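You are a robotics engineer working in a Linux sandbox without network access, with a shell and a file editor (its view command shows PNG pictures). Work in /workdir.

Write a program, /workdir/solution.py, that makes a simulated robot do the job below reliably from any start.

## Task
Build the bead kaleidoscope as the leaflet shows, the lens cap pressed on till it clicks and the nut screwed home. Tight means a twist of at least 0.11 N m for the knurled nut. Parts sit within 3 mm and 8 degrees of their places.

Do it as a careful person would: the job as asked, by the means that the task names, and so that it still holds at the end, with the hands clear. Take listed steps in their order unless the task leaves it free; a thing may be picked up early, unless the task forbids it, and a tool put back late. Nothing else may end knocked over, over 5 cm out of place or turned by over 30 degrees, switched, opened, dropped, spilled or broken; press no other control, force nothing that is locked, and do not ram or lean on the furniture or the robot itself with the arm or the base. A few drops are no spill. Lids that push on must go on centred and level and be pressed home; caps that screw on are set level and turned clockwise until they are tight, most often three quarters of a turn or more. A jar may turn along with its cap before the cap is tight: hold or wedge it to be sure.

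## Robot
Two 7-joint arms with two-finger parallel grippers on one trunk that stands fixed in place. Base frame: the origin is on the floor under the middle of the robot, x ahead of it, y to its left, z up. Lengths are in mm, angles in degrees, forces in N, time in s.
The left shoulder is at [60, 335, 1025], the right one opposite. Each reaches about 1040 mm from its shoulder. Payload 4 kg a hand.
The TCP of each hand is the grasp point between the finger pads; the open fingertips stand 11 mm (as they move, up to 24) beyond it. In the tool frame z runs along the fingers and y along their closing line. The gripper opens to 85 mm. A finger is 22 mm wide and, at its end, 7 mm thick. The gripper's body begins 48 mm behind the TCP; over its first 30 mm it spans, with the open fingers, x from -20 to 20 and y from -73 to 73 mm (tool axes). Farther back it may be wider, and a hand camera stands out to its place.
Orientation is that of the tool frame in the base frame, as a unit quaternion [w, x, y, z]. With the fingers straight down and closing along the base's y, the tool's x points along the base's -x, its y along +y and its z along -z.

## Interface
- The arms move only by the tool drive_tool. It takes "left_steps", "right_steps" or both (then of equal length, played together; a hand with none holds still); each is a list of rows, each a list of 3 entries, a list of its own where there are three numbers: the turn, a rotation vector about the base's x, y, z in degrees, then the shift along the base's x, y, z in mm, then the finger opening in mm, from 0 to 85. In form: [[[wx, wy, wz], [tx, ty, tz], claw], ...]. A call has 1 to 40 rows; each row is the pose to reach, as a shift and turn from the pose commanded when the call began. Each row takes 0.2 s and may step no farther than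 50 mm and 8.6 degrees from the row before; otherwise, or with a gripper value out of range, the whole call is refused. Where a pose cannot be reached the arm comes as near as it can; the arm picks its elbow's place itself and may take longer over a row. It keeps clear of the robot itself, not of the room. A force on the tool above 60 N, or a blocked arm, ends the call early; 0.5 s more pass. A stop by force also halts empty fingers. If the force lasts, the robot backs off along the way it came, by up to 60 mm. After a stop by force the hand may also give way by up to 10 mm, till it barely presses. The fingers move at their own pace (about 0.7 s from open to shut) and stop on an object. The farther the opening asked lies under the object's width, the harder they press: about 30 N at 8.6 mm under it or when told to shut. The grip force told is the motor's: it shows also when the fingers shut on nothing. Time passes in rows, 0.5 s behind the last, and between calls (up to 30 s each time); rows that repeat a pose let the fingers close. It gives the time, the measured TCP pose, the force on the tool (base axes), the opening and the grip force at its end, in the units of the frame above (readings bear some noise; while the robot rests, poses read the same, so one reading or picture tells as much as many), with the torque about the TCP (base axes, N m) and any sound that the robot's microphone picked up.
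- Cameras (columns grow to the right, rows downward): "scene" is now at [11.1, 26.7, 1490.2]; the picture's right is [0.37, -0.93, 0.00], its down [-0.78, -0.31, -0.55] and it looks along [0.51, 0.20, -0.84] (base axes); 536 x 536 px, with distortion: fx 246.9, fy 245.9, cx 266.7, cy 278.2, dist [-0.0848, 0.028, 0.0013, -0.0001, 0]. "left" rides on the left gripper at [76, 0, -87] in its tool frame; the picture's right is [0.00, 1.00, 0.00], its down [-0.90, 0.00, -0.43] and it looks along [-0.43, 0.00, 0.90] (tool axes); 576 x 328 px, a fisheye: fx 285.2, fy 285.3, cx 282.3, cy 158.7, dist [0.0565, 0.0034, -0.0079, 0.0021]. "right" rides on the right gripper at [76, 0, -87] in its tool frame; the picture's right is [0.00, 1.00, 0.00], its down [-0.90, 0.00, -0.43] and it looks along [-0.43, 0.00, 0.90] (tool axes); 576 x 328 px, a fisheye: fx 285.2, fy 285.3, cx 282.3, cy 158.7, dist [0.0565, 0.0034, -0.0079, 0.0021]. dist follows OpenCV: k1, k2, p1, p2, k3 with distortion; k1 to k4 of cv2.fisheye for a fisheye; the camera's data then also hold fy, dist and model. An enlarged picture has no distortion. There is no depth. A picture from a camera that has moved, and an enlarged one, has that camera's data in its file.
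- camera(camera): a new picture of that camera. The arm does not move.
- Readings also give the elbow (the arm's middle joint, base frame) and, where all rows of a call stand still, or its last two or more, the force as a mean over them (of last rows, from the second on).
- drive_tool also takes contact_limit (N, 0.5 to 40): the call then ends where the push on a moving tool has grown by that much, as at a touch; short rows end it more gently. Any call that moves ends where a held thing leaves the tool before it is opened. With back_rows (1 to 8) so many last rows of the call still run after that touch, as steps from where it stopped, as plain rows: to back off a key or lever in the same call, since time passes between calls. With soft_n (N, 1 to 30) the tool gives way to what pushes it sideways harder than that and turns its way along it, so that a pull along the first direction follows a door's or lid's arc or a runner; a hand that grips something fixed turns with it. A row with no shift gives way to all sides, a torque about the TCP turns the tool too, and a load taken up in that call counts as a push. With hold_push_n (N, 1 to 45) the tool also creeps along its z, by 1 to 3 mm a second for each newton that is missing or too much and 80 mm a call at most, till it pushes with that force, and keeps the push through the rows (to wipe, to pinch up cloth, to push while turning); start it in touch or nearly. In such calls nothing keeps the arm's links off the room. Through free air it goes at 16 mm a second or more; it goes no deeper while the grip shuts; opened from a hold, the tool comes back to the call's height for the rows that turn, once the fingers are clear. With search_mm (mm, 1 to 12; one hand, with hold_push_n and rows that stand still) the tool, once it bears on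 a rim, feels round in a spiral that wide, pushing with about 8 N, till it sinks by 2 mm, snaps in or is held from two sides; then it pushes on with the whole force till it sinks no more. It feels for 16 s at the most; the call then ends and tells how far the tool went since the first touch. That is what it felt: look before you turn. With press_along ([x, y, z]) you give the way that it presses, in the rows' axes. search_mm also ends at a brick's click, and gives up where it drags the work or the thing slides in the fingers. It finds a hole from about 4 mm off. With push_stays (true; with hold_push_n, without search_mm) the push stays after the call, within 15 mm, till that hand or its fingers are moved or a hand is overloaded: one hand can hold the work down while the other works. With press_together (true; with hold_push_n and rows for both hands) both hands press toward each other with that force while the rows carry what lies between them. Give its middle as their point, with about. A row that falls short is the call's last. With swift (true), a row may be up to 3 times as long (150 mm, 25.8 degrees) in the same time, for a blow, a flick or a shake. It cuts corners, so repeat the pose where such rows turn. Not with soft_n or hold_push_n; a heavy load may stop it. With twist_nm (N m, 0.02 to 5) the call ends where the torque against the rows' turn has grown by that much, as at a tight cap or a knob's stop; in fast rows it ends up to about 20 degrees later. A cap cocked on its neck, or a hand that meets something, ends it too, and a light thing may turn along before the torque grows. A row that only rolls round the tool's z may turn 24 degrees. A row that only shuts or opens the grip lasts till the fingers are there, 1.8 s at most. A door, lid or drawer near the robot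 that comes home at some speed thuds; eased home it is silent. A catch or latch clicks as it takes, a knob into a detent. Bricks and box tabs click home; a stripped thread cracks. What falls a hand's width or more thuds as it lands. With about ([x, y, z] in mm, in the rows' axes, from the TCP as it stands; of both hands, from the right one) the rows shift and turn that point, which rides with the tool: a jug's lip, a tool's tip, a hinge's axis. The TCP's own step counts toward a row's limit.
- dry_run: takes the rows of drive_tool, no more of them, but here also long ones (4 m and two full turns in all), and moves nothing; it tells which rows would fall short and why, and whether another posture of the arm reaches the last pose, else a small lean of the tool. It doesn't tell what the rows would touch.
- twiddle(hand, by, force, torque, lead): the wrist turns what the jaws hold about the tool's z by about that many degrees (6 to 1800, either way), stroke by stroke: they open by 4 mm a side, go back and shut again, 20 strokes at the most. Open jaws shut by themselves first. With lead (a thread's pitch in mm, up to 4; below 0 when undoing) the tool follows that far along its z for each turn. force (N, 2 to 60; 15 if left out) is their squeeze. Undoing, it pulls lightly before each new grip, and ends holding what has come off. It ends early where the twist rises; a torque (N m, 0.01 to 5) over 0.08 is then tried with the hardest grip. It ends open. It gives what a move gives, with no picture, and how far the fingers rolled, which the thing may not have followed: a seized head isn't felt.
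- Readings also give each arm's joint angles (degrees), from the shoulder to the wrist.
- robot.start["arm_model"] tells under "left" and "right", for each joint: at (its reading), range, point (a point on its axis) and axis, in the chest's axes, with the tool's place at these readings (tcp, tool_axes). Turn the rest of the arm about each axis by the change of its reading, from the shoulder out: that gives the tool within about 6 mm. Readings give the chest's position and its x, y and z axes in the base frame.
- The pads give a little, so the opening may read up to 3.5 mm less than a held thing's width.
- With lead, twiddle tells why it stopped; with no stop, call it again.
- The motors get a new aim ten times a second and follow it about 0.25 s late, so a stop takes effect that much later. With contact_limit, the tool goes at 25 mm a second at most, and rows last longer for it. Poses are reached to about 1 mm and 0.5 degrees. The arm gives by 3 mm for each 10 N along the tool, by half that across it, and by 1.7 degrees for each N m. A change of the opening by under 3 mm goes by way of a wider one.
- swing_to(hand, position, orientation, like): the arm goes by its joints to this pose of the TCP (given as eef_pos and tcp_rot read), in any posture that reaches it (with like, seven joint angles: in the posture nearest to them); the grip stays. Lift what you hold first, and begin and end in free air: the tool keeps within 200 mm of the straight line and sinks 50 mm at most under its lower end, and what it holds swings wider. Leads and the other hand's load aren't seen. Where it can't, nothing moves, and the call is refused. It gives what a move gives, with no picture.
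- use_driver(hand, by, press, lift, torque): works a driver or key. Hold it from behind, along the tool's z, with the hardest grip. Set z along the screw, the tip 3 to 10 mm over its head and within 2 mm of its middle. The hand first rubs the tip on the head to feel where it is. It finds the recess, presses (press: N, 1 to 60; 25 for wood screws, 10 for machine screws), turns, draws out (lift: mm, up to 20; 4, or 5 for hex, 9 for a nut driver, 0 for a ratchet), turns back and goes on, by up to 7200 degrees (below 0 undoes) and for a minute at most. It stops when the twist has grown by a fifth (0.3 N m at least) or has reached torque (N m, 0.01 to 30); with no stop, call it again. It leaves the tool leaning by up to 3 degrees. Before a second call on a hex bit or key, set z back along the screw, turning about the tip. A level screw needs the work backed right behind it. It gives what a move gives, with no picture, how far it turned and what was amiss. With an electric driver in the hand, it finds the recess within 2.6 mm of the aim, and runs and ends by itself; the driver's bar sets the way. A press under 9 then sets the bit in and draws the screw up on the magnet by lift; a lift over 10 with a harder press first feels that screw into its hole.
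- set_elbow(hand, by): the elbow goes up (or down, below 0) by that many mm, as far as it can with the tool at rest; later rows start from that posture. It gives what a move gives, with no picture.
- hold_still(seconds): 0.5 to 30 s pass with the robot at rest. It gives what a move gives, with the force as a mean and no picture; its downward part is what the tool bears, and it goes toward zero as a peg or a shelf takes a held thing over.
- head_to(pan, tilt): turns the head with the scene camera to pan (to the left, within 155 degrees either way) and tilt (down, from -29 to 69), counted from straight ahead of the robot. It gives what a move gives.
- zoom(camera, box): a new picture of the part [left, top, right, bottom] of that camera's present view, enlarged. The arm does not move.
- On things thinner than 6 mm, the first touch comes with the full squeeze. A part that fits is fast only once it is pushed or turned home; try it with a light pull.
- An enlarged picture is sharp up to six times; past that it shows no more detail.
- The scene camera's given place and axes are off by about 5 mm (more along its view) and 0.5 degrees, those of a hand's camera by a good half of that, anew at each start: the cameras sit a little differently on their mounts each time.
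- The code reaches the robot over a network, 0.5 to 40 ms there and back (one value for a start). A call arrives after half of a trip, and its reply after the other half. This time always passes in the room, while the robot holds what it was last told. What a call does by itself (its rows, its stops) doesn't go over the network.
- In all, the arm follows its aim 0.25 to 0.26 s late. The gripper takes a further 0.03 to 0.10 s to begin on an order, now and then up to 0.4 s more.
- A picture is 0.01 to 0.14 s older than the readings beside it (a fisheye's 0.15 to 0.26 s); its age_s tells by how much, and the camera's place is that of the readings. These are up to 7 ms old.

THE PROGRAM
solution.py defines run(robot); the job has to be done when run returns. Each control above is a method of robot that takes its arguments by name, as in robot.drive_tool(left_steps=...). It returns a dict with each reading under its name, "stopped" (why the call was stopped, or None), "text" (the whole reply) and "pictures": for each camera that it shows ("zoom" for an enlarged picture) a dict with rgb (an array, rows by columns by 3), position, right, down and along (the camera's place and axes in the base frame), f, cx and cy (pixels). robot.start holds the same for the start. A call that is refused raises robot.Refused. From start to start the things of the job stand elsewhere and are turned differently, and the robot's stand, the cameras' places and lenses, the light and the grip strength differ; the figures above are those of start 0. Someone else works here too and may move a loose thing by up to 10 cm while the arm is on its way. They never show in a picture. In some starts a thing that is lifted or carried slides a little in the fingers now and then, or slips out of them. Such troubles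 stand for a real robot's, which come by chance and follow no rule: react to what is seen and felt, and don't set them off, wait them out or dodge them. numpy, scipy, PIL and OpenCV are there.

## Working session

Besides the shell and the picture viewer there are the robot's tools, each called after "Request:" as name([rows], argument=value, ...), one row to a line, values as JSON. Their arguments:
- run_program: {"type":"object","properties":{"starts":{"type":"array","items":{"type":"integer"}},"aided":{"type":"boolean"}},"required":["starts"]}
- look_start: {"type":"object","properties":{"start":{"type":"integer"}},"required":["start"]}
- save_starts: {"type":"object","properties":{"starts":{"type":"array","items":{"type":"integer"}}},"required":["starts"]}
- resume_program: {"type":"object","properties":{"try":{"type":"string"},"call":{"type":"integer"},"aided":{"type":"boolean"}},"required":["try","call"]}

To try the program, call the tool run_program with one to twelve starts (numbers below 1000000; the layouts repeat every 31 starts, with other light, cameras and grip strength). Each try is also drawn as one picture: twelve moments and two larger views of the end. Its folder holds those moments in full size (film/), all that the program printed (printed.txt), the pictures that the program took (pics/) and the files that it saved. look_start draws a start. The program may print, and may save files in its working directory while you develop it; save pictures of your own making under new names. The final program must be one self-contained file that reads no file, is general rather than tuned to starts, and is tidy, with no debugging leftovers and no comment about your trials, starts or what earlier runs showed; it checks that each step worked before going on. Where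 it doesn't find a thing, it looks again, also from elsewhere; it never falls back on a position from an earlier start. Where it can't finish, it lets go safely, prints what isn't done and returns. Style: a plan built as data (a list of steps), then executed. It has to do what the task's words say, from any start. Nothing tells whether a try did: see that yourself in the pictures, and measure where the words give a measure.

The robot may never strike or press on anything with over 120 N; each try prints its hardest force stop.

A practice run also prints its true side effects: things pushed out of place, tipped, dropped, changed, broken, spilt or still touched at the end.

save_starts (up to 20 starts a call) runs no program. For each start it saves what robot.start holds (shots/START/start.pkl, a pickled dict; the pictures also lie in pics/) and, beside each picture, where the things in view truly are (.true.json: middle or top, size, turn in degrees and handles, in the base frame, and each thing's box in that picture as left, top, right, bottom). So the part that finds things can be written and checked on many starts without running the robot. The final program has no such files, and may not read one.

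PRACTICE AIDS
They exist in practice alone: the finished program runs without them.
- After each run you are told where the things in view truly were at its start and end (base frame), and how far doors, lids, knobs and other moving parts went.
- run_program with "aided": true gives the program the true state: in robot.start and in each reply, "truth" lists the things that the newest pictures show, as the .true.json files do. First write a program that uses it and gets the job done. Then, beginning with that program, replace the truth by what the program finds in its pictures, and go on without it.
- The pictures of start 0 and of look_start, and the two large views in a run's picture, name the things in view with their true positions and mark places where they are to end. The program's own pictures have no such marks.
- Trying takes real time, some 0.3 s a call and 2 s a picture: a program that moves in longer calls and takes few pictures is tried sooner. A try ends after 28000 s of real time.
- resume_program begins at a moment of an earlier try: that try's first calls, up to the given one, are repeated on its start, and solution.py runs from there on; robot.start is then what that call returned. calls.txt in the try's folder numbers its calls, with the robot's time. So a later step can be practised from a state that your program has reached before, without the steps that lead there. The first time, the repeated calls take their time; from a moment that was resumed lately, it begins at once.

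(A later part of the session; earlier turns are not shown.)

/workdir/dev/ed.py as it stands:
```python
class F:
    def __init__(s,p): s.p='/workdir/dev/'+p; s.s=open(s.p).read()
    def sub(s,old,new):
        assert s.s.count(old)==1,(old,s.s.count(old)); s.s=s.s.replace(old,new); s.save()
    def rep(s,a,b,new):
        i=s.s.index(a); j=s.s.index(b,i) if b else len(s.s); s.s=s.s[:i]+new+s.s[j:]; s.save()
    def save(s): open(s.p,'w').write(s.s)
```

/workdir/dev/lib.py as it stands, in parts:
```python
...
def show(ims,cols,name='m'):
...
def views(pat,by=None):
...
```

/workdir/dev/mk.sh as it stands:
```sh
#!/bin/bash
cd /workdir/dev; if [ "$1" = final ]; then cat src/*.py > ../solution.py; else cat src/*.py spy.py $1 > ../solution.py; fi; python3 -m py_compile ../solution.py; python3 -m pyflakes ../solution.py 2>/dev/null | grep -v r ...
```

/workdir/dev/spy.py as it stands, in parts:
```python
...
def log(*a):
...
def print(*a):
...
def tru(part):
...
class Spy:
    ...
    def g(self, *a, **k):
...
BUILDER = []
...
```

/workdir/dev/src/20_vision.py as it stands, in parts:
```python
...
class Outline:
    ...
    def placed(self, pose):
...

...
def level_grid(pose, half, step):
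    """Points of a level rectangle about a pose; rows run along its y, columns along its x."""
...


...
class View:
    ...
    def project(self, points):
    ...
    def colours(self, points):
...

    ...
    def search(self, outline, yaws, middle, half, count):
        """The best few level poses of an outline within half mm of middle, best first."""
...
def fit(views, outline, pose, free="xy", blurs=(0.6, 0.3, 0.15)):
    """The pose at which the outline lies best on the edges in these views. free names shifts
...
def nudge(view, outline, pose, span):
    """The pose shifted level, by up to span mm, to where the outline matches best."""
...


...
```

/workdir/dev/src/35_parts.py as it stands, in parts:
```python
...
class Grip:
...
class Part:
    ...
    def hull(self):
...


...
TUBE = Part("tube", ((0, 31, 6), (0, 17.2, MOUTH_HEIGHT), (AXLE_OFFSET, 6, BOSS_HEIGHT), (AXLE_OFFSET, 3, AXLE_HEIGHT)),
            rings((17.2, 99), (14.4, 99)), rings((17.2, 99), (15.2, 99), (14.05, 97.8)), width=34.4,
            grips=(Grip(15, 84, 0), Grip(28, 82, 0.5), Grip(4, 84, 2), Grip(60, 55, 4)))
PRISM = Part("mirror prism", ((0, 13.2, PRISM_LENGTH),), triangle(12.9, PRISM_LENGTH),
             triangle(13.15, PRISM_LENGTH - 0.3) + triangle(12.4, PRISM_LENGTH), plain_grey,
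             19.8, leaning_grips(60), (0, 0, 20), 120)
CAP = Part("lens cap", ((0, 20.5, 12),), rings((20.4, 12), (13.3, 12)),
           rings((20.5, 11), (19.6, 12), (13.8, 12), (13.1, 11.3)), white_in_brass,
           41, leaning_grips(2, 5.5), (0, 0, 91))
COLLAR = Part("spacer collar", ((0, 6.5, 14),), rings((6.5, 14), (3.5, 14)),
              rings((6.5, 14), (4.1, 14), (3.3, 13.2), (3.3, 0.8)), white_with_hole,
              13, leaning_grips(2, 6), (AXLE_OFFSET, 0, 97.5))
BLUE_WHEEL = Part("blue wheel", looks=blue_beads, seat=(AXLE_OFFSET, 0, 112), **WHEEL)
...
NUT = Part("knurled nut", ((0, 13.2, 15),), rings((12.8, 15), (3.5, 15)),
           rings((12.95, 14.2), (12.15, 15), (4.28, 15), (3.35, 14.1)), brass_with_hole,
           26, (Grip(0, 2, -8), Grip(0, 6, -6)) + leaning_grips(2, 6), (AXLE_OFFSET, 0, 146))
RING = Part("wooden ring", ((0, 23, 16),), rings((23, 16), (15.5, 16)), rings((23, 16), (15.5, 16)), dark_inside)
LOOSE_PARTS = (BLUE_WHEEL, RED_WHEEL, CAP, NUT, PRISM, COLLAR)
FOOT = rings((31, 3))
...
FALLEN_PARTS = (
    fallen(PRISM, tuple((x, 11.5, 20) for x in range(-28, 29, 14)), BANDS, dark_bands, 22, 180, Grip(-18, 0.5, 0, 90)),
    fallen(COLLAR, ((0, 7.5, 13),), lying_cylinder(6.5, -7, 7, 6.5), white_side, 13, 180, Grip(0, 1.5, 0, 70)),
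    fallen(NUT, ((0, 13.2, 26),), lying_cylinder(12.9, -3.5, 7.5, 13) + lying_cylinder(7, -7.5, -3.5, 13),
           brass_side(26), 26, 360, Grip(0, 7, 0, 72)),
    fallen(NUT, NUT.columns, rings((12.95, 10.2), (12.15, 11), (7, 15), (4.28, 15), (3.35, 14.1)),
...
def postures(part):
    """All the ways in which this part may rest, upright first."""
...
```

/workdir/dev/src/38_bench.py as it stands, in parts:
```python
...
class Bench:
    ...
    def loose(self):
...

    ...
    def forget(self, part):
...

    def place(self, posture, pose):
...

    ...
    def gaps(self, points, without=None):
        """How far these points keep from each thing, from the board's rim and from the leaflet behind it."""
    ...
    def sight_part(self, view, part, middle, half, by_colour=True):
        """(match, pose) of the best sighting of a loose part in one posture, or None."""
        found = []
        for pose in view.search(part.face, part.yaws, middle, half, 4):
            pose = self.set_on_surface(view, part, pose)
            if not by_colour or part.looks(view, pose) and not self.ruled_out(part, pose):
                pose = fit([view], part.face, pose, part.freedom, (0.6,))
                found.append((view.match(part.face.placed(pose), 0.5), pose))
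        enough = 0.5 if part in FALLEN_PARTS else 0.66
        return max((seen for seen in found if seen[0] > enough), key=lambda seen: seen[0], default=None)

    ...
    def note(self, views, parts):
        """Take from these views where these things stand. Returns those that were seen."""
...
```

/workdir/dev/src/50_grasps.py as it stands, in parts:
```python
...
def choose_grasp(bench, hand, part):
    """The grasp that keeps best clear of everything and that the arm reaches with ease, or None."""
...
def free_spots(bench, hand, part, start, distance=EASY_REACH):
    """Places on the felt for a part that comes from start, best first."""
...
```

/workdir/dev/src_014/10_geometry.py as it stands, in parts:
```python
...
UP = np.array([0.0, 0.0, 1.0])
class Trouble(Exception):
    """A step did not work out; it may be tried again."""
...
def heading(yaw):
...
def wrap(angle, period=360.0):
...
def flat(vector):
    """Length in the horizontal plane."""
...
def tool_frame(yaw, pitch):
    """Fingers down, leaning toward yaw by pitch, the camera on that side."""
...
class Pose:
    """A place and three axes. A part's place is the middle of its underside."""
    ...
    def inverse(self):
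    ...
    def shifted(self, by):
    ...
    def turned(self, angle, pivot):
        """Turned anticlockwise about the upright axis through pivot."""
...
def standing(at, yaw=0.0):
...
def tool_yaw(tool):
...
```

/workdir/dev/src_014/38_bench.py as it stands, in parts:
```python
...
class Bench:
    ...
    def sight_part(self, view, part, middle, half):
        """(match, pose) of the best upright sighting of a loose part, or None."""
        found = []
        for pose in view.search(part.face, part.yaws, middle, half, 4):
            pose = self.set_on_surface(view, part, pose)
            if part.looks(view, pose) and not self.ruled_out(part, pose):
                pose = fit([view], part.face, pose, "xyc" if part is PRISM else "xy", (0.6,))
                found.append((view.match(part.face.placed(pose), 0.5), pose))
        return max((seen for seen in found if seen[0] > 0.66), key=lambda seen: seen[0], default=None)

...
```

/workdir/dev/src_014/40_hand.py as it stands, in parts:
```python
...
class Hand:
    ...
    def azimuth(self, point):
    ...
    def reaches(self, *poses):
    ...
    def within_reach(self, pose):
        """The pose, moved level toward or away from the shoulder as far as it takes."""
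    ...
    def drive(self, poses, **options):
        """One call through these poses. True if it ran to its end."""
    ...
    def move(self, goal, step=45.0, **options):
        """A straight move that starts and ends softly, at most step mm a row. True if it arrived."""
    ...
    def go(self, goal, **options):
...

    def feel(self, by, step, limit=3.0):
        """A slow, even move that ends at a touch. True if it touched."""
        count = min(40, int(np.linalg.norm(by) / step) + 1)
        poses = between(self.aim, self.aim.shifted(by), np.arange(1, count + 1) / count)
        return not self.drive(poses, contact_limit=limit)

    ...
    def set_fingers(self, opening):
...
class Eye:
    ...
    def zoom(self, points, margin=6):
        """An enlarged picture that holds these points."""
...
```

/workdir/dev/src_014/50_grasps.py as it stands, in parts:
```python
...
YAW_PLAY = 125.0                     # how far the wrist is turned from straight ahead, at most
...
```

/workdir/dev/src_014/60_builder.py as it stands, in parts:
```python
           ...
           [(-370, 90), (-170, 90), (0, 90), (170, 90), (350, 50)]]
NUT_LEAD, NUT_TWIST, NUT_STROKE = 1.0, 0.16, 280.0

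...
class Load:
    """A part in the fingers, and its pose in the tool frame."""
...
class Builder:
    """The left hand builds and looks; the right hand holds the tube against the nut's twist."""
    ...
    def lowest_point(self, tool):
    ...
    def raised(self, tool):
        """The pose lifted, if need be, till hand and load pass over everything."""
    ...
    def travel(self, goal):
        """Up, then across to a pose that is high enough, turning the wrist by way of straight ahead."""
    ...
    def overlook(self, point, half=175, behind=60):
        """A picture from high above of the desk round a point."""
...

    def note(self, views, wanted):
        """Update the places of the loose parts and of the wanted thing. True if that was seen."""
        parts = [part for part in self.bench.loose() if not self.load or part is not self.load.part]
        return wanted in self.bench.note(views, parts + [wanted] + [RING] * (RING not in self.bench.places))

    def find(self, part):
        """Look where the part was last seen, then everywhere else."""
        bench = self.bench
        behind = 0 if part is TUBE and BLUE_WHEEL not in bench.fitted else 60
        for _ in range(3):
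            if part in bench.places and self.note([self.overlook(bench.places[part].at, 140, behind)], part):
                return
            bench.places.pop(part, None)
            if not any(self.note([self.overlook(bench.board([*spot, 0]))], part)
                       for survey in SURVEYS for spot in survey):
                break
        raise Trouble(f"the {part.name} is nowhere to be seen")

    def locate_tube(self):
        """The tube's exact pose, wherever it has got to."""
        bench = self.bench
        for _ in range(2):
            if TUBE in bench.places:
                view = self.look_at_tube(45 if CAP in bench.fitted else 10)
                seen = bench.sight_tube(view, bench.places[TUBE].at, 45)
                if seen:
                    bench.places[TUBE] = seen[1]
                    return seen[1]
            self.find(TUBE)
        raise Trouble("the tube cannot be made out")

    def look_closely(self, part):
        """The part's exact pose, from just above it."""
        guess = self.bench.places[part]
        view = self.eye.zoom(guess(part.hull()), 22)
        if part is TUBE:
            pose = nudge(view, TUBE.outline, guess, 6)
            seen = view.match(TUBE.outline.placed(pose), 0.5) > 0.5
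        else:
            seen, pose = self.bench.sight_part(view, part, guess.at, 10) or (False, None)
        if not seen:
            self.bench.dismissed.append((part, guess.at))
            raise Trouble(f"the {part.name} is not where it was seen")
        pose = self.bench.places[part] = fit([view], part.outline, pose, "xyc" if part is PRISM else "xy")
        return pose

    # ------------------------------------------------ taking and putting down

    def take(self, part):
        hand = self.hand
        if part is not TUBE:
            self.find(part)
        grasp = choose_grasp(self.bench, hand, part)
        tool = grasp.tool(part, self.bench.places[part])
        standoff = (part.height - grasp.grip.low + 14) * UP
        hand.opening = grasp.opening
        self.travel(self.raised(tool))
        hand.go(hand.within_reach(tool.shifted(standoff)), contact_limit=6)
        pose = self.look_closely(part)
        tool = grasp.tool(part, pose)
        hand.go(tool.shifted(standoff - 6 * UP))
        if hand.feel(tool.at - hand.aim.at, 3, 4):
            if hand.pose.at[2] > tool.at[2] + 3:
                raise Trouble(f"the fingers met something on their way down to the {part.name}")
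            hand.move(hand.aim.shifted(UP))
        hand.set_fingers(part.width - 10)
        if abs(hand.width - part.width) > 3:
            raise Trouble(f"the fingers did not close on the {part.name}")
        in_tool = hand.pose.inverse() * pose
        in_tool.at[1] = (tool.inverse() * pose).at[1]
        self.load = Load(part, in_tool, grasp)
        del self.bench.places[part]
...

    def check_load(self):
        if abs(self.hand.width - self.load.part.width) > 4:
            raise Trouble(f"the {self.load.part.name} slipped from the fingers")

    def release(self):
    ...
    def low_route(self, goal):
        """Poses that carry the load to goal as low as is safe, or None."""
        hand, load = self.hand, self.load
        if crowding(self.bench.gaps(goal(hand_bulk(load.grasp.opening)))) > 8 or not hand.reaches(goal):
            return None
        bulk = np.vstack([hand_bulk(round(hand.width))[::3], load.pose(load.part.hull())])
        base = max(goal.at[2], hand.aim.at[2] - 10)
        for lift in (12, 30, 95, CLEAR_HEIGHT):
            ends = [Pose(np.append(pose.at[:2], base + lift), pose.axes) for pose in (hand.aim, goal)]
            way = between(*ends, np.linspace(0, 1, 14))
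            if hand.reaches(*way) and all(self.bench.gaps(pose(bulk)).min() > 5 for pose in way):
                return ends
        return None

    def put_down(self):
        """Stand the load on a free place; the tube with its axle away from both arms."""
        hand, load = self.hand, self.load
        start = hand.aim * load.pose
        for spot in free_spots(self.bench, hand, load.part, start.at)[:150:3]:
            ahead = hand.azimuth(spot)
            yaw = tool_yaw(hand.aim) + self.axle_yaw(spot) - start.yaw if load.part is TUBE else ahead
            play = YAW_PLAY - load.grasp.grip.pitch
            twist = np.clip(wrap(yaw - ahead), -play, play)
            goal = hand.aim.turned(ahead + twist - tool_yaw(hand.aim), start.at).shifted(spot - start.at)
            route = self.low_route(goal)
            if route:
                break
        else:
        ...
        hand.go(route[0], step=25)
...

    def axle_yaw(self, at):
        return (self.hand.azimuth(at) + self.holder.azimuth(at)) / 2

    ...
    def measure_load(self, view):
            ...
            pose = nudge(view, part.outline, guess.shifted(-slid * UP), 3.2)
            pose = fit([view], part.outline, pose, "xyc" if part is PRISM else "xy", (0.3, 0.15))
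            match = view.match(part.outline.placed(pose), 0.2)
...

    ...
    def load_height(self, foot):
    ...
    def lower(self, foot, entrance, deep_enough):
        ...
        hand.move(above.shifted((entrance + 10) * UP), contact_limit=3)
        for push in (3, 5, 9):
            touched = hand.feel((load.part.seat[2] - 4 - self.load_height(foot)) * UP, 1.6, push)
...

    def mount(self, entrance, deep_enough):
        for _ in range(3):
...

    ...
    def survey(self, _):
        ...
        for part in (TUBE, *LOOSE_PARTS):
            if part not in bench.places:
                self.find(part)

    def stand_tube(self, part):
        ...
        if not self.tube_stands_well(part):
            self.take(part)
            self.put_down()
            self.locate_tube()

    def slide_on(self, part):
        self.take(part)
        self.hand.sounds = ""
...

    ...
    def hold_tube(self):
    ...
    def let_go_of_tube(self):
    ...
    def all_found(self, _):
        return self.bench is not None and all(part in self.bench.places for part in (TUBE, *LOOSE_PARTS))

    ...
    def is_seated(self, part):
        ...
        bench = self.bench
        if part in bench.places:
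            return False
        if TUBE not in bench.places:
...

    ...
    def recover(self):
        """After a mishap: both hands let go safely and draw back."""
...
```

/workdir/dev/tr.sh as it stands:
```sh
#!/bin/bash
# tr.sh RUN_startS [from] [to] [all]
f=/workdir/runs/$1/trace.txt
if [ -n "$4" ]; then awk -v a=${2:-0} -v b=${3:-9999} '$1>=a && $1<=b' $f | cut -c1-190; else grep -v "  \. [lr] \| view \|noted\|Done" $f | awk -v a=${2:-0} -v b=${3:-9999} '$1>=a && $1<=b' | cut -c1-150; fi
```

```bash
cd /workdir/dev; python3 - <<'E'
from ed import F
f=F('src/38_bench.py')
f.sub('''        enough = 0.5 if part in FALLEN_PARTS else 0.66
''','')
f.sub("if seen[0] > enough)","if seen[0] > 0.66)")
f=F('src/60_builder.py')
f.sub('''NUT_LEAD, NUT_TWIST, NUT_STROKE =''','''PROBES = [0 * UP] + [0.9 * heading(yaw) for yaw in (0, 180, 60, 240, 120, 300)]
NUT_LEAD, NUT_TWIST, NUT_STROKE =''')
f.rep('''    def note(self, views, wanted):''','''    def locate_tube''','''    def note(self, views, wanted):
        """Update the places of the loose parts and of the wanted thing. True if that was seen."""
        parts = [part for part in self.bench.loose() if not self.load or part.name != self.load.part.name]
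        return wanted in self.bench.note(views, parts + postures(wanted) + [RING] * (RING not in self.bench.places))

    def find(self, part):
        """Look where the part was last seen, then everywhere else. Returns the way it rests."""
        bench = self.bench
        behind = 0 if part is TUBE and BLUE_WHEEL not in bench.fitted else 60
        for _ in range(3):
            last = bench.places.get(bench.posture(part))
            if last and self.note([self.overlook(last.at, 140, behind)], part):
                return bench.posture(part)
            bench.forget(part)
            if not any(self.note([self.overlook(bench.board([*spot, 0]))], part)
                       for survey in SURVEYS for spot in survey):
                break
        bench.dismissed.clear()
        raise Trouble(f"the {part.name} is nowhere to be seen")

''')
f.rep('''    def look_closely(''','''    def check_load''','''    def look_closely(self, part):
        """Measure the part from just above it. True if it rests the way it was thought to."""
        bench, guess, options = self.bench, self.bench.places[part], []
        view = self.eye.zoom(guess(part.hull()), 22)
        for posture in postures(part):
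            if part is TUBE:
                seen = None, nudge(view, TUBE.outline, guess, 6)
            else:
                seen = bench.sight_part(view, posture, guess.at, 12, by_colour=False)
            if seen:
                pose = fit([view], posture.outline, seen[1], posture.freedom)
                options.append((view.match(posture.outline.placed(pose), 0.3) + 0.03 * (posture is part), posture, pose))
        match, posture, pose = max(options, key=lambda option: option[0], default=(0, None, None))
        if match < 0.45:
            bench.dismissed.append((part, guess.at))
            raise Trouble(f"the {part.name} is not where it was seen")
        bench.place(posture, pose)
        return posture is part and abs(wrap(pose.yaw - guess.yaw, part.period or 1)) < 20

    # ------------------------------------------------ taking and putting down

    def fetch(self, part):
        """Take the part upright, in a grip that suits the work; stand it up or move it first if need be."""
        for _ in range(8):
            if not self.take(self.find(part)):
                self.make_room(self.bench.posture(part))
            elif self.load.part is part and not (part is NUT and self.load.grasp.grip.pitch):
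                return
            else:
                self.put_down()
        raise Trouble(f"the {part.name} cannot be taken upright")

    def make_room(self, part):
        """Move the nearest neighbour of a part away from it."""
        places = self.bench.places
        nearest = min((other for other in places if other not in (part, RING)),
                      key=lambda other: flat(places[other].at - places[part].at) - other.radius - other.height / 2)
        if nearest is TUBE:
            self.slide_tube()
        elif self.take(nearest):
            self.put_down()
        else:
            raise Trouble(f"there is no room to take hold of the {part.name}")

    def take(self, part):
        """Grip the part as it rests and lift it a little. False if there is no room for the hand."""
        hand, bench = self.hand, self.bench
        for _ in range(3):
            part = bench.posture(part)
            grasp = choose_grasp(bench, hand, part)
            if grasp is None:
                return False
            tool = grasp.tool(part, bench.places[part])
            standoff = (part.height - grasp.grip.low + 14) * UP
            hand.opening = grasp.opening
            self.travel(self.raised(tool))
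            hand.go(hand.within_reach(tool.shifted(standoff)), contact_limit=6)
            if self.look_closely(part):
                self.grip(part, grasp, standoff - 6 * UP)
                return True
        raise Trouble(f"it is not clear how the {part.name} lies")

    def grip(self, part, grasp, standoff):
        hand, pose = self.hand, self.bench.places[part]
        tool = grasp.tool(part, pose)
        hand.go(tool.shifted(standoff))
        if hand.feel(tool.at - hand.aim.at, 3, 4):
            if hand.pose.at[2] > tool.at[2] + 4:
                raise Trouble(f"the fingers met something on their way down to the {part.name}")
            hand.move(hand.aim.shifted(0.5 * UP))
        hand.set_fingers(part.width - 10)
        if abs(hand.width - part.width) > 3:
            raise Trouble(f"the fingers did not close on the {part.name}")
        in_tool = hand.pose.inverse() * pose
        in_tool.at[1] = (tool.inverse() * pose).at[1]
        self.load = Load(part, in_tool, grasp)
        self.bench.forget(part)
        hand.go(hand.aim.shifted(10 * UP), step=6)
        self.check_load()

''')
f.sub('''            if hand.reaches(*way) and all(self.bench.gaps(pose(bulk)).min() > 5 for pose in way):
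''','''            if hand.reaches(*way) and all(self.lowest_point(pose) > self.bench.board.at[2] + 5
                                          and self.bench.gaps(pose(bulk)).min() > 5 for pose in way):
''')
f.rep('''    def put_down(self):''','''    def axle_yaw''','''    def resting_pose(self, spot):
        """The tool's pose that sets the load on a spot, turned the way it is best worked on."""
        hand, part, grip = self.hand, self.load.part, self.load.grasp.grip
        start, ahead = hand.aim * self.load.pose, hand.azimuth(spot)
        if grip.turn:
            axes = tool_frame(ahead, grip.pitch + grip.turn)
            tool = Pose(spot - axes @ self.load.pose(part.height / 2 * UP), axes)
            return tool.shifted((spot[2] - self.lowest_point(tool)) * UP)
        twist = 0
        if part is TUBE or part.period == 360:
            twist = tool_yaw(hand.aim) - start.yaw + (self.axle_yaw(spot) - ahead) * (part is TUBE)
            twist = np.clip(wrap(twist), grip.pitch - YAW_PLAY, YAW_PLAY - grip.pitch)
        return hand.aim.turned(ahead + twist - tool_yaw(hand.aim), start.at).shifted(spot - start.at)

    def put_down(self):
        """Set the load on a free place. A fallen part is turned on the way, or brought nearer for that."""
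        hand, load = self.hand, self.load
        distance = EASY_REACH + (45 if load.grasp.grip.turn else -45 if load.part in FALLEN_PARTS else 0)
        for spot in free_spots(self.bench, hand, load.part, (hand.aim * load.pose).at, distance)[:240:3]:
            goal = self.resting_pose(spot)
            route = self.low_route(goal)
            if route:
                break
        else:
            raise Trouble(f"there is no free place for the {load.part.name}")
        hand.go(route[0], step=25)
        hand.go(route[1], step=25)
        hand.go(goal.shifted(10 * UP), step=25)
        hand.feel(-30 * UP, 1.2)
        self.bench.place(load.part, standing(spot, (hand.pose * load.pose).yaw))
        self.release()
        if load.grasp.grip.turn:
            hand.move(hand.aim.shifted(-60 * hand.aim.axes[:, 2]), step=10)

    def slide_tube(self):
        """With the right hand, draw the tube in a straight line to where there is more room."""
        bench, start = self.bench, self.locate_tube()

        def room(share, spot):
            return bench.gaps(start(FOOT.points) + share * (spot - start.at), without=TUBE).min()

        for spot in free_spots(bench, self.hand, TUBE, start.at):
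            if flat(spot - start.at) > 30 and all(room(share, spot) > min(room(0, spot), 3) - 0.5
                                                  for share in np.linspace(0, 1, 16)):
                self.hold_tube()
                self.holder.go(self.holder.aim.shifted(spot - start.at), step=12)
                self.let_go_of_tube()
                bench.place(TUBE, standing(spot, start.yaw))
                return self.locate_tube()
        raise Trouble("there is no free place for the tube")

''')
f.rep('''        for push in (3, 5, 9):''','''    def mount(''','''        for aside in PROBES:
            hand.steer(above.shifted(aside + (max(self.load_height(foot), entrance) + 2.5) * UP))
            for push in (3,) if load.part is CAP else (3, 7):
                hand.feel((load.part.seat[2] - 8 - self.load_height(foot)) * UP, 1.6, push)
                self.check_load()
                if self.load_height(foot) < deep_enough:
                    return True
        slid = self.load_height(foot) - entrance
        if 2 < slid < 12:            # it rests on the entrance, which tells its true height
            load.pose = hand.pose.inverse() * (hand.pose * load.pose).shifted(-slid * UP)
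        return False

''')
f.sub('''"xyc" if part is PRISM else "xy", (0.3, 0.15))''','''part.freedom, (0.3, 0.15))''')
f.sub('''            if part not in bench.places:
                self.find(part)''','''            if not bench.posture(part):
                self.find(part)''')
f.sub('''            self.take(part)
            self.put_down()
            self.locate_tube()''','''            if self.take(part):
                self.put_down()
            else:
                self.make_room(part)
            self.locate_tube()''')
f.sub('''    def slide_on(self, part):
        self.take(part)''','''    def slide_on(self, part):
        self.fetch(part)''')
f.sub('''        self.take(part)
        if self.load.grasp.grip.pitch:
            self.put_down()
            self.take(part)
''','''        self.fetch(part)
''')
f.sub("all(part in self.bench.places for part in (TUBE, *LOOSE_PARTS))","all(map(self.bench.posture, (TUBE, *LOOSE_PARTS)))")
f.sub('''        if part in bench.places:
            return False''','''        if bench.posture(part):
            return False''')
f=F('src/40_hand.py')
f.sub('''    def feel(self''','''    def steer(self, goal):
        """A short move that makes up for the gap between the commanded and the measured place."""
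        self.drive([goal.shifted(self.aim.at - self.pose.at)] * 2)

    def feel(self''')
E
cat > x1.py <<'E'

# ======== experiment: lay parts down / turn them over, then recover them
def tip(B, part, turn=90):
    """quarter turn of whatever posture, using a temporary grip"""
    for _ in range(3):
        p = B.find(part); old = p.grips
        p.grips = (Grip(-18, {PRISM: 30}.get(p, old[0].low), 0, turn),) + tuple(Grip(g.pitch, g.low, g.cost + 30) for g in old if not g.turn and g.pitch >= 0)
        FALLEN_PARTS_ = None
        ok = B.take(p); p.grips = old
        if B.load.grasp.grip.turn: B.put_down(); return
        global EASY_REACH
        EASY_REACH -= 45; B.put_down(); EASY_REACH += 45
def attempt(f, *a):
    for _ in range(3):
        try: return f(*a)
        except (Trouble, BUILDER[0].robot.Refused) as e:
            log('## TROUBLE', e)
            try: BUILDER[0].recover()
            except Trouble as e: log('## TROUBLE2', e)
def _run(robot):
    B = Builder(robot); B.survey(None)
    pz = B.bench.posture(PRISM); y = B.bench.places[TUBE].at
    log('tube', y)
    if pz is not PRISM: jobs = [(PRISM, 0)]
    elif abs(y[1] - 291) < 3: jobs = [(COLLAR, 90), (NUT, 90), (NUT, 90)]
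    elif abs(y[1] - 401) < 4: jobs = [(CAP, 90), (CAP, 90)]
    else: jobs = [(BLUE_WHEEL, 104), (COLLAR, 90)]
    for part, t in jobs:
        log('=== TIP', part.name)
        if t: attempt(tip, B, part, t)
        log('=== FETCH', part.name)
        attempt(B.fetch, part)
        if B.load: attempt(B.put_down)
        log('=== END', tru(part))
E
./mk.sh x1.py
```

```text
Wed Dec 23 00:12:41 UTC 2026
```

```bash
cd /workdir/dev; sed -i 's/\[(COLLAR, 90), (NUT, 90), (NUT, 90)\]/[(COLLAR, 90), (NUT, 90)]/; s/\[(CAP, 90), (CAP, 90)\]/[(CAP, 90)]/; s/\[(BLUE_WHEEL, 104), (COLLAR, 90)\]/[(BLUE_WHEEL, 104)]/' x1.py; ./mk.sh x1.py
```

```text
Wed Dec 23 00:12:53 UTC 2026
```

Request:
run_program(starts=[3,0,5,6], aided=true)

```text
start 3: the program ran to its end; ended at 528 s after 231 calls; force stops 0; side effects: none; picture: runs/015_start3/film.png
truly, at the start (base frame, mm): kaleidoscope tube middle [702.0, 351.0, 817.0], turned 89.0 degrees; mirror prism middle [450.0, 433.0, 747.0], turned -141.0 degrees; spacer collar middle [625.0, 368.0, 746.0], turned 57.0 degrees; blue bead wheel middle [825.0, 200.0, 747.0], turned -47.0 degrees; red bead wheel middle [724.0, 108.0, 747.0], turned 79.0 degrees; lens cap middle [700.0, 236.0, 745.0], turned 126.0 degrees; knurled nut middle [518.0, 430.0, 746.0], turned 53.0 degrees
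truly, at the end (base frame, mm): kaleidoscope tube middle [702.0, 351.0, 817.0], turned 89.0 degrees; mirror prism middle [450.0, 433.0, 747.0], turned -141.0 degrees; spacer collar middle [625.0, 368.0, 746.0], turned 57.0 degrees; blue bead wheel middle [825.0, 200.0, 747.0], turned -47.0 degrees; red bead wheel middle [724.0, 108.0, 747.0], turned 79.0 degrees; lens cap middle [701.0, 236.0, 745.0], turned 126.0 degrees; knurled nut middle [580.0, 344.0, 746.0], turned 36.0 degrees; blue bead board middle [658.0, 298.0, 742.0], turned -47.0 degrees; kaleidoscope leaflet middle [852.0, 505.0, 863.0], turned -52.0 degrees
twist 0.00 wall 1159

start 0: the program ran to its end; ended at 418 s after 141 calls; force stops 0; side effects: none; picture: runs/015_start0/film.png
truly, at the start (base frame, mm): kaleidoscope tube middle [697.0, 292.0, 817.0], turned 35.0 degrees; mirror prism middle [635.0, 332.0, 778.0], turned 157.0 degrees; spacer collar middle [710.0, 368.0, 746.0], turned 74.0 degrees; blue bead wheel middle [823.0, 212.0, 747.0], turned 1.0 degrees; red bead wheel middle [741.0, 120.0, 747.0], turned -141.0 degrees; lens cap middle [590.0, 394.0, 745.0], turned 38.0 degrees; knurled nut middle [458.0, 442.0, 746.0], turned 115.0 degrees
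truly, at the end (base frame, mm): kaleidoscope tube middle [697.0, 292.0, 817.0], turned 35.0 degrees; mirror prism middle [635.0, 332.0, 778.0], turned 157.0 degrees; spacer collar middle [582.0, 267.0, 746.0], turned 162.0 degrees; blue bead wheel middle [823.0, 212.0, 747.0], turned 1.0 degrees; red bead wheel middle [741.0, 120.0, 747.0], turned -141.0 degrees; lens cap middle [590.0, 393.0, 745.0], turned 38.0 degrees; knurled nut middle [692.0, 173.0, 752.0], turned 75.0 degrees; blue bead board middle [663.0, 325.0, 742.0], turned -47.0 degrees
twist 0.00 wall 1150

start 5: the program ran to its end; ended at 248 s after 98 calls; force stops 0; side effects: none; picture: runs/015_start5/film.png
truly, at the start (base frame, mm): kaleidoscope tube middle [679.0, 403.0, 817.0], turned 121.0 degrees; mirror prism middle [596.0, 524.0, 778.0], turned -27.0 degrees; spacer collar middle [627.0, 499.0, 746.0], turned -26.0 degrees; blue bead wheel middle [842.0, 225.0, 747.0], turned -42.0 degrees; red bead wheel middle [782.0, 302.0, 747.0], turned -32.0 degrees; lens cap middle [603.0, 238.0, 745.0], turned 178.0 degrees; knurled nut middle [644.0, 173.0, 746.0], turned 159.0 degrees; blue bead board middle [667.0, 307.0, 742.0], turned -42.0 degrees; kaleidoscope leaflet middle [870.0, 536.0, 863.0], turned -44.0 degrees
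truly, at the end (base frame, mm): kaleidoscope tube middle [679.0, 403.0, 817.0], turned 121.0 degrees; mirror prism middle [596.0, 524.0, 778.0], turned -27.0 degrees; spacer collar middle [627.0, 499.0, 746.0], turned -26.0 degrees; blue bead wheel middle [842.0, 225.0, 747.0], turned -42.0 degrees; red bead wheel middle [782.0, 302.0, 747.0], turned -32.0 degrees; lens cap middle [640.0, 262.0, 745.0], turned 83.0 degrees; knurled nut middle [644.0, 173.0, 746.0], turned 159.0 degrees; blue bead board middle [667.0, 307.0, 742.0], turned -42.0 degrees; kaleidoscope leaflet middle [870.0, 536.0, 863.0], turned -44.0 degrees
twist 0.00 wall 594

start 6: the program ran to its end; ended at 354 s after 161 calls; force stops 0; side effects: scope blue broken; picture: runs/015_start6/film.png
truly, at the start (base frame, mm): kaleidoscope tube middle [584.0, 352.0, 817.0], turned 148.0 degrees; mirror prism middle [458.0, 325.0, 769.0], turned -128.0 degrees; spacer collar middle [542.0, 558.0, 746.0], turned -126.0 degrees; blue bead wheel middle [806.0, 255.0, 747.0], turned -45.0 degrees; red bead wheel middle [477.0, 418.0, 747.0], turned 13.0 degrees; lens cap middle [672.0, 454.0, 745.0], turned -71.0 degrees; knurled nut middle [663.0, 380.0, 746.0], turned 28.0 degrees
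truly, at the end (base frame, mm): kaleidoscope tube middle [584.0, 352.0, 817.0], turned 148.0 degrees; mirror prism middle [458.0, 325.0, 769.0], turned -128.0 degrees; spacer collar middle [542.0, 558.0, 746.0], turned -126.0 degrees; blue bead wheel middle [-5202.0, -5769.0, -59996.0], turned -38.0 degrees; red bead wheel middle [477.0, 418.0, 747.0], turned 13.0 degrees; lens cap middle [672.0, 454.0, 745.0], turned -71.0 degrees; knurled nut middle [663.0, 380.0, 746.0], turned 28.0 degrees; blue bead board middle [636.0, 346.0, 742.0], turned -45.0 degrees
twist 0.00 wall 1470
```

```bash
cd /workdir/dev; for s in 3 0 5 6; do echo == $s; ./tr.sh 015_start$s; done
```

```text
== 3
 16   48  170 found mirror prism#1 [452.5 434.3 739.1] 131 (err, ([ 2.5,  1.3, 10.1]), , tilt, 94)
 16   48  170 tube [702.7 349.2 739.1]
 16   48  170 === TIP mirror prism
 16   48  170 === FETCH mirror prism
 18   55  196 found mirror prism#1 [452.9 434.3 739.1] 131 (err, ([ 2.9,  1.3, 10.1]), , tilt, 94)
 18   55  196 NO ROOM mirror prism
 21   70  225 close True knurled nut [518.5 430.6 739.1] 0 (err, ([0.5, 0.6, 0.1]), , tilt, 0)
 25   76  233 TOOK knurled nut p0 l2 t0 y10 [-0.4  0.  25.1] w 25.9
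 30   84  249 PUT [566.6 443.8 764.3]
 33   88  274 found mirror prism#1 [452.8 435.  739.1] 131 (err, ([ 2.8,  2. , 10.1]), , tilt, 94)
 33   88  275 NO ROOM mirror prism
 36  103  303 close True knurled nut [565.5 444.9 739.1] 0 (err, ([0.5, 0.9, 0.1]), , tilt, 0)
 40  109  310 TOOK knurled nut p0 l2 t0 y10 [-0.4  0.  25.6] w 26.2
 45  116  322 PUT [566.1 444.1 764.5]
 48  120  346 found mirror prism#1 [452.6 434.3 739.1] 131 (err, ([ 2.6,  1.3, 10.1]), , tilt, 94)
 48  120  346 NO ROOM mirror prism
 51  135  372 ## TROUBLE the knurled nut is not where it was seen
 55  140  397 found mirror prism#1 [452.6 434.2 739.1] 131 (err, ([ 2.6,  1.2, 10.1]), , tilt, 94)
 55  140  397 NO ROOM mirror prism
 58  155  425 close True knurled nut [531.8 402.1 739.1] 0 (err, ([0.8, 0.1, 0.1]), , tilt, 0)
 62  162  435 TOOK knurled nut p0 l2 t0 y10 [-0.   0.  25.5] w 26.1
 67  169  448 PUT [580.3 342.4 764.3]
 70  174  471 found mirror prism#1 [453.2 434.4 739.1] 131 (err, ([ 3.2,  1.4, 10.1]), , tilt, 94)
 70  174  471 NO ROOM mirror prism
 73  189  499 close True knurled nut [579.8 342.7 739.1] 0 (err, ([0.8, 0.7, 0.1]), , tilt, 0)
 77  195  510 TOOK knurled nut p0 l2 t0 y0 [ 0.4  0.  25.8] w 26.0
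 82  202  521 PUT [578.6 342.  764.7]
 85  207  546 found mirror prism#1 [452.6 434.4 739.1] 131 (err, ([ 2.6,  1.4, 10.1]), , tilt, 94)
 85  207  546 NO ROOM mirror prism
 88  222  574 close True knurled nut [579.  342.6 739.1] 0 (err, ([1. , 0.6, 0.1]), , tilt, 0)
 92  228  582 TOOK knurled nut p0 l2 t0 y0 [ 0.2  0.  25.7] w 25.2
 97  235  594 PUT [579.3 342.4 764.5]
100  240  616 found mirror prism#1 [453.  434.  739.1] 131 (err, ([ 3. ,  1. , 10.1]), , tilt, 94)
100  240  616 NO ROOM mirror prism
103  255  643 close True knurled nut [579.  342.9 739.1] 0 (err, ([-0. ,  0.9,  0.1]), , tilt, 0)
107  262  653 TOOK knurled nut p0 l2 t0 y0 [ 1.1  0.  26. ] w 25.2
112  268  666 PUT [578.  342.8 765.1]
115  273  687 found mirror prism#1 [452.7 434.4 739.1] 131 (err, ([ 2.7,  1.4, 10.1]), , tilt, 94)
115  273  687 NO ROOM mirror prism
118  288  708 close True knurled nut [578.2 343.  739.1] 0 (err, ([ 0.2, -0. ,  0.1]), , tilt, 0)
122  294  714 TOOK knurled nut p0 l2 t0 y0 [ 0.4  0.  25.3] w 25.9
127  301  723 PUT [578.7 341.9 764.2]
130  306  745 found mirror prism#1 [453.  433.9 739.1] 131 (err, ([ 3. ,  0.9, 10.1]), , tilt, 94)
130  306  745 NO ROOM mirror prism
133  321  769 close True knurled nut [579.1 342.9 739.1] 0 (err, ([0.1, 0.9, 0.1]), , tilt, 0)
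137  327  776 TOOK knurled nut p0 l2 t0 y1 [-0.3  0.  25.1] w 25.3
142  334  788 PUT [580.3 342.4 764.2]
145  339  809 found mirror prism#1 [452.8 434.2 739.1] 131 (err, ([ 2.8,  1.2, 10.1]), , tilt, 94)
145  339  809 NO ROOM mirror prism
148  354  835 close True knurled nut [580.3 343.  739.1] 0 (err, ([0.3, 1. , 0.1]), , tilt, 0)
152  360  842 TOOK knurled nut p0 l2 t0 y0 [ 1.   0.  25.1] w 25.3
157  366  852 PUT [578.  342.1 764.2]
160  371  872 found mirror prism#1 [453.2 434.  739.1] 131 (err, ([ 3.2,  1. , 10.1]), , tilt, 94)
160  371  873 NO ROOM mirror prism
163  386  895 close True knurled nut [578.2 342.9 739.1] 0 (err, ([0.2, 0.9, 0.1]), , tilt, 0)
167  392  904 TOOK knurled nut p0 l2 t0 y1 [ 0.3  0.  25.9] w 25.1
172  399  915 PUT [578.9 342.2 765. ]
172  399  915 ## TROUBLE the mirror prism cannot be taken upright
176  405  938 found mirror prism#1 [452.5 434.1 739.1] 131 (err, ([ 2.5,  1.1, 10.1]), , tilt, 94)
176  405  938 NO ROOM mirror prism
179  420  959 close True knurled nut [579.5 342.6 739.1] 0 (err, ([0.5, 0.6, 0.1]), , tilt, 0)
183  426  967 TOOK knurled nut p0 l2 t0 y0 [-0.1  0.  26. ] w 25.1
188  433  976 PUT [579.2 343.  765.1]
191  438  997 found mirror prism#1 [453.  434.  739.1] 131 (err, ([ 3. ,  1. , 10.1]), , tilt, 94)
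191  438  997 NO ROOM mirror prism
194  453 1018 close True knurled nut [578.6 343.5 739.1] 0 (err, ([0.6, 0.5, 0.1]), , tilt, 0)
198  459 1025 TOOK knurled nut p0 l2 t0 y0 [-0.2  0.  26.1] w 25.5
203  466 1032 PUT [580.1 342.2 765.3]
206  470 1055 found mirror prism#1 [452.6 434.3 739.1] 131 (err, ([ 2.6,  1.3, 10.1]), , tilt, 94)
206  470 1055 NO ROOM mirror prism
209  485 1076 close True knurled nut [579.5 342.8 739.1] 0 (err, ([0.5, 0.8, 0.1]), , tilt, 0)
213  491 1085 TOOK knurled nut p0 l2 t0 y0 [ 0.4  0.  25.4] w 25.1
218  498 1096 PUT [578.7 342.7 764.2]
221  503 1120 found mirror prism#1 [452.9 434.7 739.1] 131 (err, ([ 2.9,  1.7, 10.1]), , tilt, 94)
221  503 1120 NO ROOM mirror prism
224  518 1145 close True knurled nut [578.9 343.5 739.1] 0 (err, ([-0.1,  0.5,  0.1]), , tilt, 0)
229  525 1156 ## TROUBLE the left hand did not get through (stopped in row 1 (left hand): the held thing left the tool; the commanded pose is now the 
231  528 1159 === END (([452.6, 435.1, 729. ]), -141.0, 94)
== 0
 12   24  111 tube [697.6 290.9 740.4]
 12   24  111 === TIP spacer collar
 14   40  141 found spacer collar [711.4 367.5 740.4] 0 (err, ([ 1.4, -0.5,  1.4]), , tilt, 0)
 17   52  167 close True spacer collar [709.8 369.2 740.4] 0 (err, ([-0.2,  1.2,  1.4]), , tilt, 0)
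 21   58  174 TOOK spacer collar p-18 l2 t90 y100 [ 4.8  0.  28.5] w 12.6
 27   77  215 PUT [589.2 215.8 775.7]
 27   77  215 === FETCH spacer collar
 30   82  241 found spacer collar#1 [670.2 196.5 740.4] 167 (err, ([ 1.2, -0.5,  4.4]), , tilt, 90)
 33   94  270 close True spacer collar#1 [669.9 196.6 740.4] 166 (err, ([ 0.9, -0.4,  4.4]), , tilt, 90)
 37  101  276 TOOK spacer collar#1 p0 l1 t70 y-13 [ 0.1  0.  26.4] w 13.0
 43  113  305 PUT [608.9 197.6 778.1]
 46  120  330 found spacer collar [678.3 180.4 740.4] 0 (err, ([ 1.3, -0.6,  1.4]), , tilt, 180)
 49  130  355 ## TROUBLE the spacer collar is not where it was seen
 53  135  373 found spacer collar [743.4 208.  740.4] 0 (err, ([ 1.4, -1. ,  1.4]), , tilt, 180)
 56  146  398 close True spacer collar [742.5 209.3 740.4] 0 (err, ([0.5, 0.3, 1.4]), , tilt, 180)
 60  151  407 TOOK spacer collar p36 l2 t0 y20 [-10.8   0.   27.8] w 13.5
 65  161  424 PUT [575.2 268.3 769.1]
 65  161  424 === END (([582., 267., 739.]), 162.0, 180)
 65  161  424 === TIP knurled nut
 70  174  453 found knurled nut [459.3 441.8 740.4] 0 (err, ([ 1.3, -0.2,  1.4]), , tilt, 0)
 73  187  479 close True knurled nut [458.5 441.2 740.4] 0 (err, ([ 0.5, -0.8,  1.4]), , tilt, 0)
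 77  193  489 TOOK knurled nut p-18 l2 t90 y-40 [ 5.9  0.  28.2] w 26.5
 83  208  516 PUT [614.3 190.5 774.2]
 83  208  516 === FETCH knurled nut
102  275  732 ## TROUBLE the knurled nut is nowhere to be seen
121  344  940 ## TROUBLE the knurled nut is nowhere to be seen
140  412 1146 ## TROUBLE the knurled nut is nowhere to be seen
141  418 1150 === END (([692., 173., 735.]), 75.0, 90)
== 5
 12   21  111 tube [681.6 400.5 738.4]
 12   21  111 === TIP lens cap
 14   36  141 found lens cap [602.  236.  738.4] 0 (err, ([-1. , -2. , -0.6]), , tilt, 0)
 17   48  164 close True lens cap [601.9 237.4 738.4] 0 (err, ([-1.1, -0.6, -0.6]), , tilt, 0)
 21   54  171 TOOK lens cap p-18 l2 t90 y30 [ 5.5 -0.  26.5] w 41.4
 27   68  202 PUT [548.2 255.2 784.2]
 27   68  202 === FETCH lens cap
 30   75  224 found lens cap [597.7 248.9 738.4] 0 (err, ([-0.3, -1.1, -0.6]), , tilt, 180)
 33   85  250 ## TROUBLE the lens cap is not where it was seen
 39   96  279 found lens cap [692.3 250.  738.4] 0 (err, ([-2.7, -2. , -0.6]), , tilt, 180)
 43  108  303 close False lens cap#2 [695.  252.2 738.4] 0 (err, ([-0. ,  0.2, -0.6]), , tilt, 180)
 48  122  334 close True lens cap#2 [694.1 254.5 738.4] 0 (err, ([-0.9,  2.5, -0.6]), , tilt, 180)
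 52  128  342 TOOK lens cap#2 p-18 l2 t90 y-80 [ 6.8 -0.  26.2] w 41.7
 58  142  369 PUT [605.  267.2 783. ]
 61  149  395 found lens cap#1 [792.1 307.7 738.4] 31 (err, ([110.1,  52.7,   0.4]), , tilt, 90)
 64  162  424 ## TROUBLE the lens cap is not where it was seen
 68  168  449 found lens cap#1 [682.  254.3 738.4] 172 (err, ([-0. , -0.7,  0.4]), , tilt, 90)
 71  181  476 close True lens cap#1 [680.7 255.2 738.4] 172 (err, ([-1.3,  0.2,  0.4]), , tilt, 90)
 75  188  487 TOOK lens cap#1 p0 l14 t70 y-8 [ 1.   0.  37.4] w 41.7
 81  204  517 PUT [609.9 263.2 780.2]
 86  224  553 found lens cap [679.3 253.6 738.4] 0 (err, ([ 0.3, -1.4, -0.6]), , tilt, 0)
 89  235  578 close True lens cap [679.8 255.5 738.4] 0 (err, ([ 0.8,  0.5, -0.6]), , tilt, 0)
 93  240  584 TOOK lens cap p36 l2 t0 y-10 [-10.7   0.   25.3] w 41.7
 98  248  594 PUT [633.8 262.7 765.1]
 98  248  594 === END (([640., 262., 739.]), 83.0, 0)
== 6
 12   24  110 tube [586.  351.6 740. ]
 12   24  110 === TIP blue wheel
 14   38  138 found blue wheel [806.  256.3 740. ] 0 (err, ([0. , 1.3, 1. ]), , tilt, 0)
 17   49  163 close True blue wheel [805.5 255.3 740. ] 0 (err, ([-0.5,  0.3,  1. ]), , tilt, 0)
 21   55  170 TOOK blue wheel p36 l8 t0 y-10 [-14.3   0.   32.6] w 18.3
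 26   68  193 PUT [505.9 498.2 774.7]
 29   73  214 found blue wheel [512.9 502.1 740. ] 0 (err, ([-1.1,  1.1,  1. ]), , tilt, 0)
 32   84  244 close True blue wheel [514.7 501.3 740. ] 0 (err, ([0.7, 0.3, 1. ]), , tilt, 0)
 36   89  251 TOOK blue wheel p-18 l8 t104 y20 [ 8.4  0.  33. ] w 18.3
 36   89  252 ## TROUBLE there is no free place for the blue wheel
 37   91  257 ## TROUBLE2 there is no free place for the blue wheel
 67  152  574 ## TROUBLE the blue wheel is nowhere to be seen
 67  152  574 ## TROUBLE2 there is no free place for the blue wheel
 97  218  876 ## TROUBLE the blue wheel is nowhere to be seen
 97  218  877 ## TROUBLE2 there is no free place for the blue wheel
 97  218  877 === FETCH blue wheel
127  280 1162 ## TROUBLE the blue wheel is nowhere to be seen
127  280 1162 ## TROUBLE2 there is no free place for the blue wheel
157  342 1438 ## TROUBLE the blue wheel is nowhere to be seen
157  342 1438 ## TROUBLE2 there is no free place for the blue wheel
160  352 1469 ## TROUBLE the left hand did not get through (stopped in row 6 (left hand): the held thing left the tool; the commanded pose is now the 
161  354 1470 === END (([ -5202.,  -5769., -60037.]), -38.0, 65)
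```

```bash
cd /workdir/dev; cat > t7.py <<'E'
from lib import *
ims=[]
def crop(v,at,half,n=300):
    g=level_grid(standing(at),half,2*half/n); return v.colours(g)[::-1].astype(np.uint8)
def inview(v,c):
    u=v.project(np.array([c]))[0]; return (u>20).all() and (u<v.rgb.shape[0]-20).all()
for v in views('015_start0'):
    if 84<=v.call<=102:
        t=v.truth['knurled nut']
        if inview(v,t['centre']) and len(ims)<4:
            ims.append(crop(v,t['centre'],30)); P=postures(NUT)[1]
            print(v.call,[ (p.at,round(p.yaw),P.looks(v,p),round(v.match(P.face.placed(fit([v],P.face,p,'xyc',(.6,))),.5),2)) for p in v.search(P.face,P.yaws,np.array([*t['centre'][:2],739]),20,2)])
    if v.call==33: ims.append(cv2.resize(v.lens['rgb'],(300,300)))
for v in views('015_start5'):
    t=v.truth['lens cap']
    if v.call in (30,39,61,68): ims.append(crop(v,t['centre'],40))
    if v.call==61: ims.append(crop(v,[792,307,750],50))
    if v.call in (43,48,71): ims.append(cv2.resize(v.lens['rgb'],(300,300)))
for v in views('015_start3'):
    if v.call in (18,33): ims.append(crop(v,v.truth['mirror prism']['centre'],60))
show(ims,5)
E
python3 t7.py; ./tr.sh 015_start0 21 43 all | grep -v "res\|view" | cut -c1-130
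```

```text
86 [(array([689.03, 173.99, 739.  ]), -18, np.True_, np.float32(0.49)), (array([694.47, 165.58, 739.  ]), -102, np.True_, np.float32(0.32))]
92 [(array([690.02, 173.99, 739.  ]), -12, np.True_, np.float32(0.58)), (array([672.24, 153.73, 739.  ]), 48, np.False_, np.float32(0.32))]
98 [(array([689.53, 174.48, 739.  ]), -12, np.True_, np.float32(0.57)), (array([696.45, 169.05, 739.  ]), -90, np.True_, np.float32(0.33))]
 21   58  174  . l 4 [709.4, 373.2, 779.2] F [0.2, -0.4, 0.2] Tz -0.04 w 12.6 25.8 j [-15  62  -8  56 -13  63 -82]  
 21   58  174 TOOK spacer collar p-18 l2 t90 y100 [ 4.8  0.  28.5] w 12.6
 22   61  180  . l 12 [708.8, 373.2, 948.1] F [0.7, 0.4, 0.3] Tz 0.02 w 12.6 25.3 j [-14  53  -6  44 -13  84 -88]  
 23   67  191  . l 28 [644.5, 201.9, 947.8] F [0.1, 0.5, 0.4] Tz -0.01 w 12.6 25.2 j [ 49  51  54 135  16 -71 -42]  
 24   70  198  . l 13 [644.9, 202.5, 768.5] F [-0.2, 0.2, -0.4] Tz -0.01 w 12.6 25.3 j [ 43  81  39 128  -6 -88 -44]  
 25   73  205  . l 26 (conta, 3.0) [645.0, 203.4, 756.6] F [0.4, 0.7, 0.6] Tz 0.01 w 12.6 25.2 j [ 43  82  38 126  -7 -88 -43] in 
 26   74  211  . l 2 [645.0, 203.4, 756.6] F [1.3, -0.3, 0.5] Tz 0.02 w 24.8 0.0 j [ 43  82  38 126  -7 -88 -43]  
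 27   77  215  . l 11 [589.2, 215.8, 775.7] F [-0.2, 0.3, 0.5] Tz -0.02 w 24.8 0.1 j [  43   83   37  137   -8 -100  -44]  
 27   77  215 PUT [589.2 215.8 775.7]
 27   77  215 === FETCH spacer collar
 28   79  217  . l 7 [616.3, 210.2, 938.1] F [0.4, 0.5, -0.8] Tz 0.01 w 24.8 0.1 j [ 49  53  55 141  15 -78 -42]  
 29   82  223  . l 13 [580.7, 162.8, 1048.5] F [-0.3, -0.6, 0.0] Tz 0.03 w 85.3 0.0 j [ 53  23  36  86   4  56 -46]  
 30   82  241 noted (red wheel, ([743, 120, 740])) (spacer collar#1, ([670, 196, 740]))
 30   82  241 found spacer collar#1 [670.2 196.5 740.4] 167 (err, ([ 1.2, -0.5,  4.4]), , tilt, 90)
 31   88  246  . l 10 [669.5, 194.9, 929.8] F [0.4, 0.3, 0.5] Tz -0.03 w 29.7 0.1 j [ 19  49  16  53 -12  80   7]  
 32   94  253  . l 6 (conta, 6) [669.6, 196.7, 790.5] F [-0.1, 0.1, 0.6] Tz -0.01 w 29.7 0.0 j [ 19  57  15  63 -14  62  10]  
 33   94  270 close True spacer collar#1 [669.9 196.6 740.4] 166 (err, ([ 0.9, -0.4,  4.4]), , tilt, 90)
 34   96  271  . l 2 [669.6, 196.6, 784.6] F [0.1, -0.2, -0.4] Tz -0.01 w 29.7 0.1 j [ 19  58  15  64 -14  61  10]  
 35   98  273  . l 7 (conta, 4) [669.4, 196.3, 766.3] F [0.4, 0.1, -0.2] Tz 0.04 w 29.7 0.0 j [ 19  59  15  64 -14  59  10]  
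 36   99  274  . l 2 [669.7, 196.0, 766.8] F [0.0, 0.0, 0.1] Tz 0.0 w 13.0 25.2 j [ 19  59  15  64 -14  59  10]  
 37  101  276  . l 4 [669.9, 196.1, 776.7] F [-1.2, -0.6, 0.9] Tz 0.0 w 13.0 26.1 j [ 19  58  15  64 -14  60  10]  
 37  101  276 TOOK spacer collar#1 p0 l1 t70 y-13 [ 0.1  0.  26.4] w 13.0
 38  102  280  . l 2 [669.9, 196.0, 778.6] F [-0.4, -0.2, -0.3] Tz 0.01 w 13.0 26.0 j [ 19  58  15  64 -14  60  10]  
 39  106  286  . l 15 [663.0, 184.7, 778.4] F [0.8, -0.4, -0.6] Tz -0.02 w 12.4 25.9 j [  4  68 -12 124   2 -80  12]  
 40  106  287  . l 2 [663.7, 183.4, 768.4] F [0.3, 0.1, -0.5] Tz 0.03 w 12.4 25.1 j [  4  69 -12 123   2 -80  12]  
 41  110  297  . l 26 (conta, 3.0) [663.9, 184.5, 757.5] F [0.3, -0.2, -0.2] Tz 0.04 w 12.4 25.4 j [  4  71 -11 122   2 -81  12] i
 42  111  302  . l 2 [663.8, 184.6, 757.4] F [0.7, -0.2, -0.6] Tz 0.0 w 24.9 0.0 j [  4  71 -11 122   2 -81  12]  
 43  113  305  . l 11 [608.9, 197.6, 778.1] F [0.0, -0.1, -0.7] Tz 0.0 w 24.9 0.1 j [  4  70 -11 133   2 -92  12]  
 43  113  305 PUT [608.9 197.6 778.1]
```

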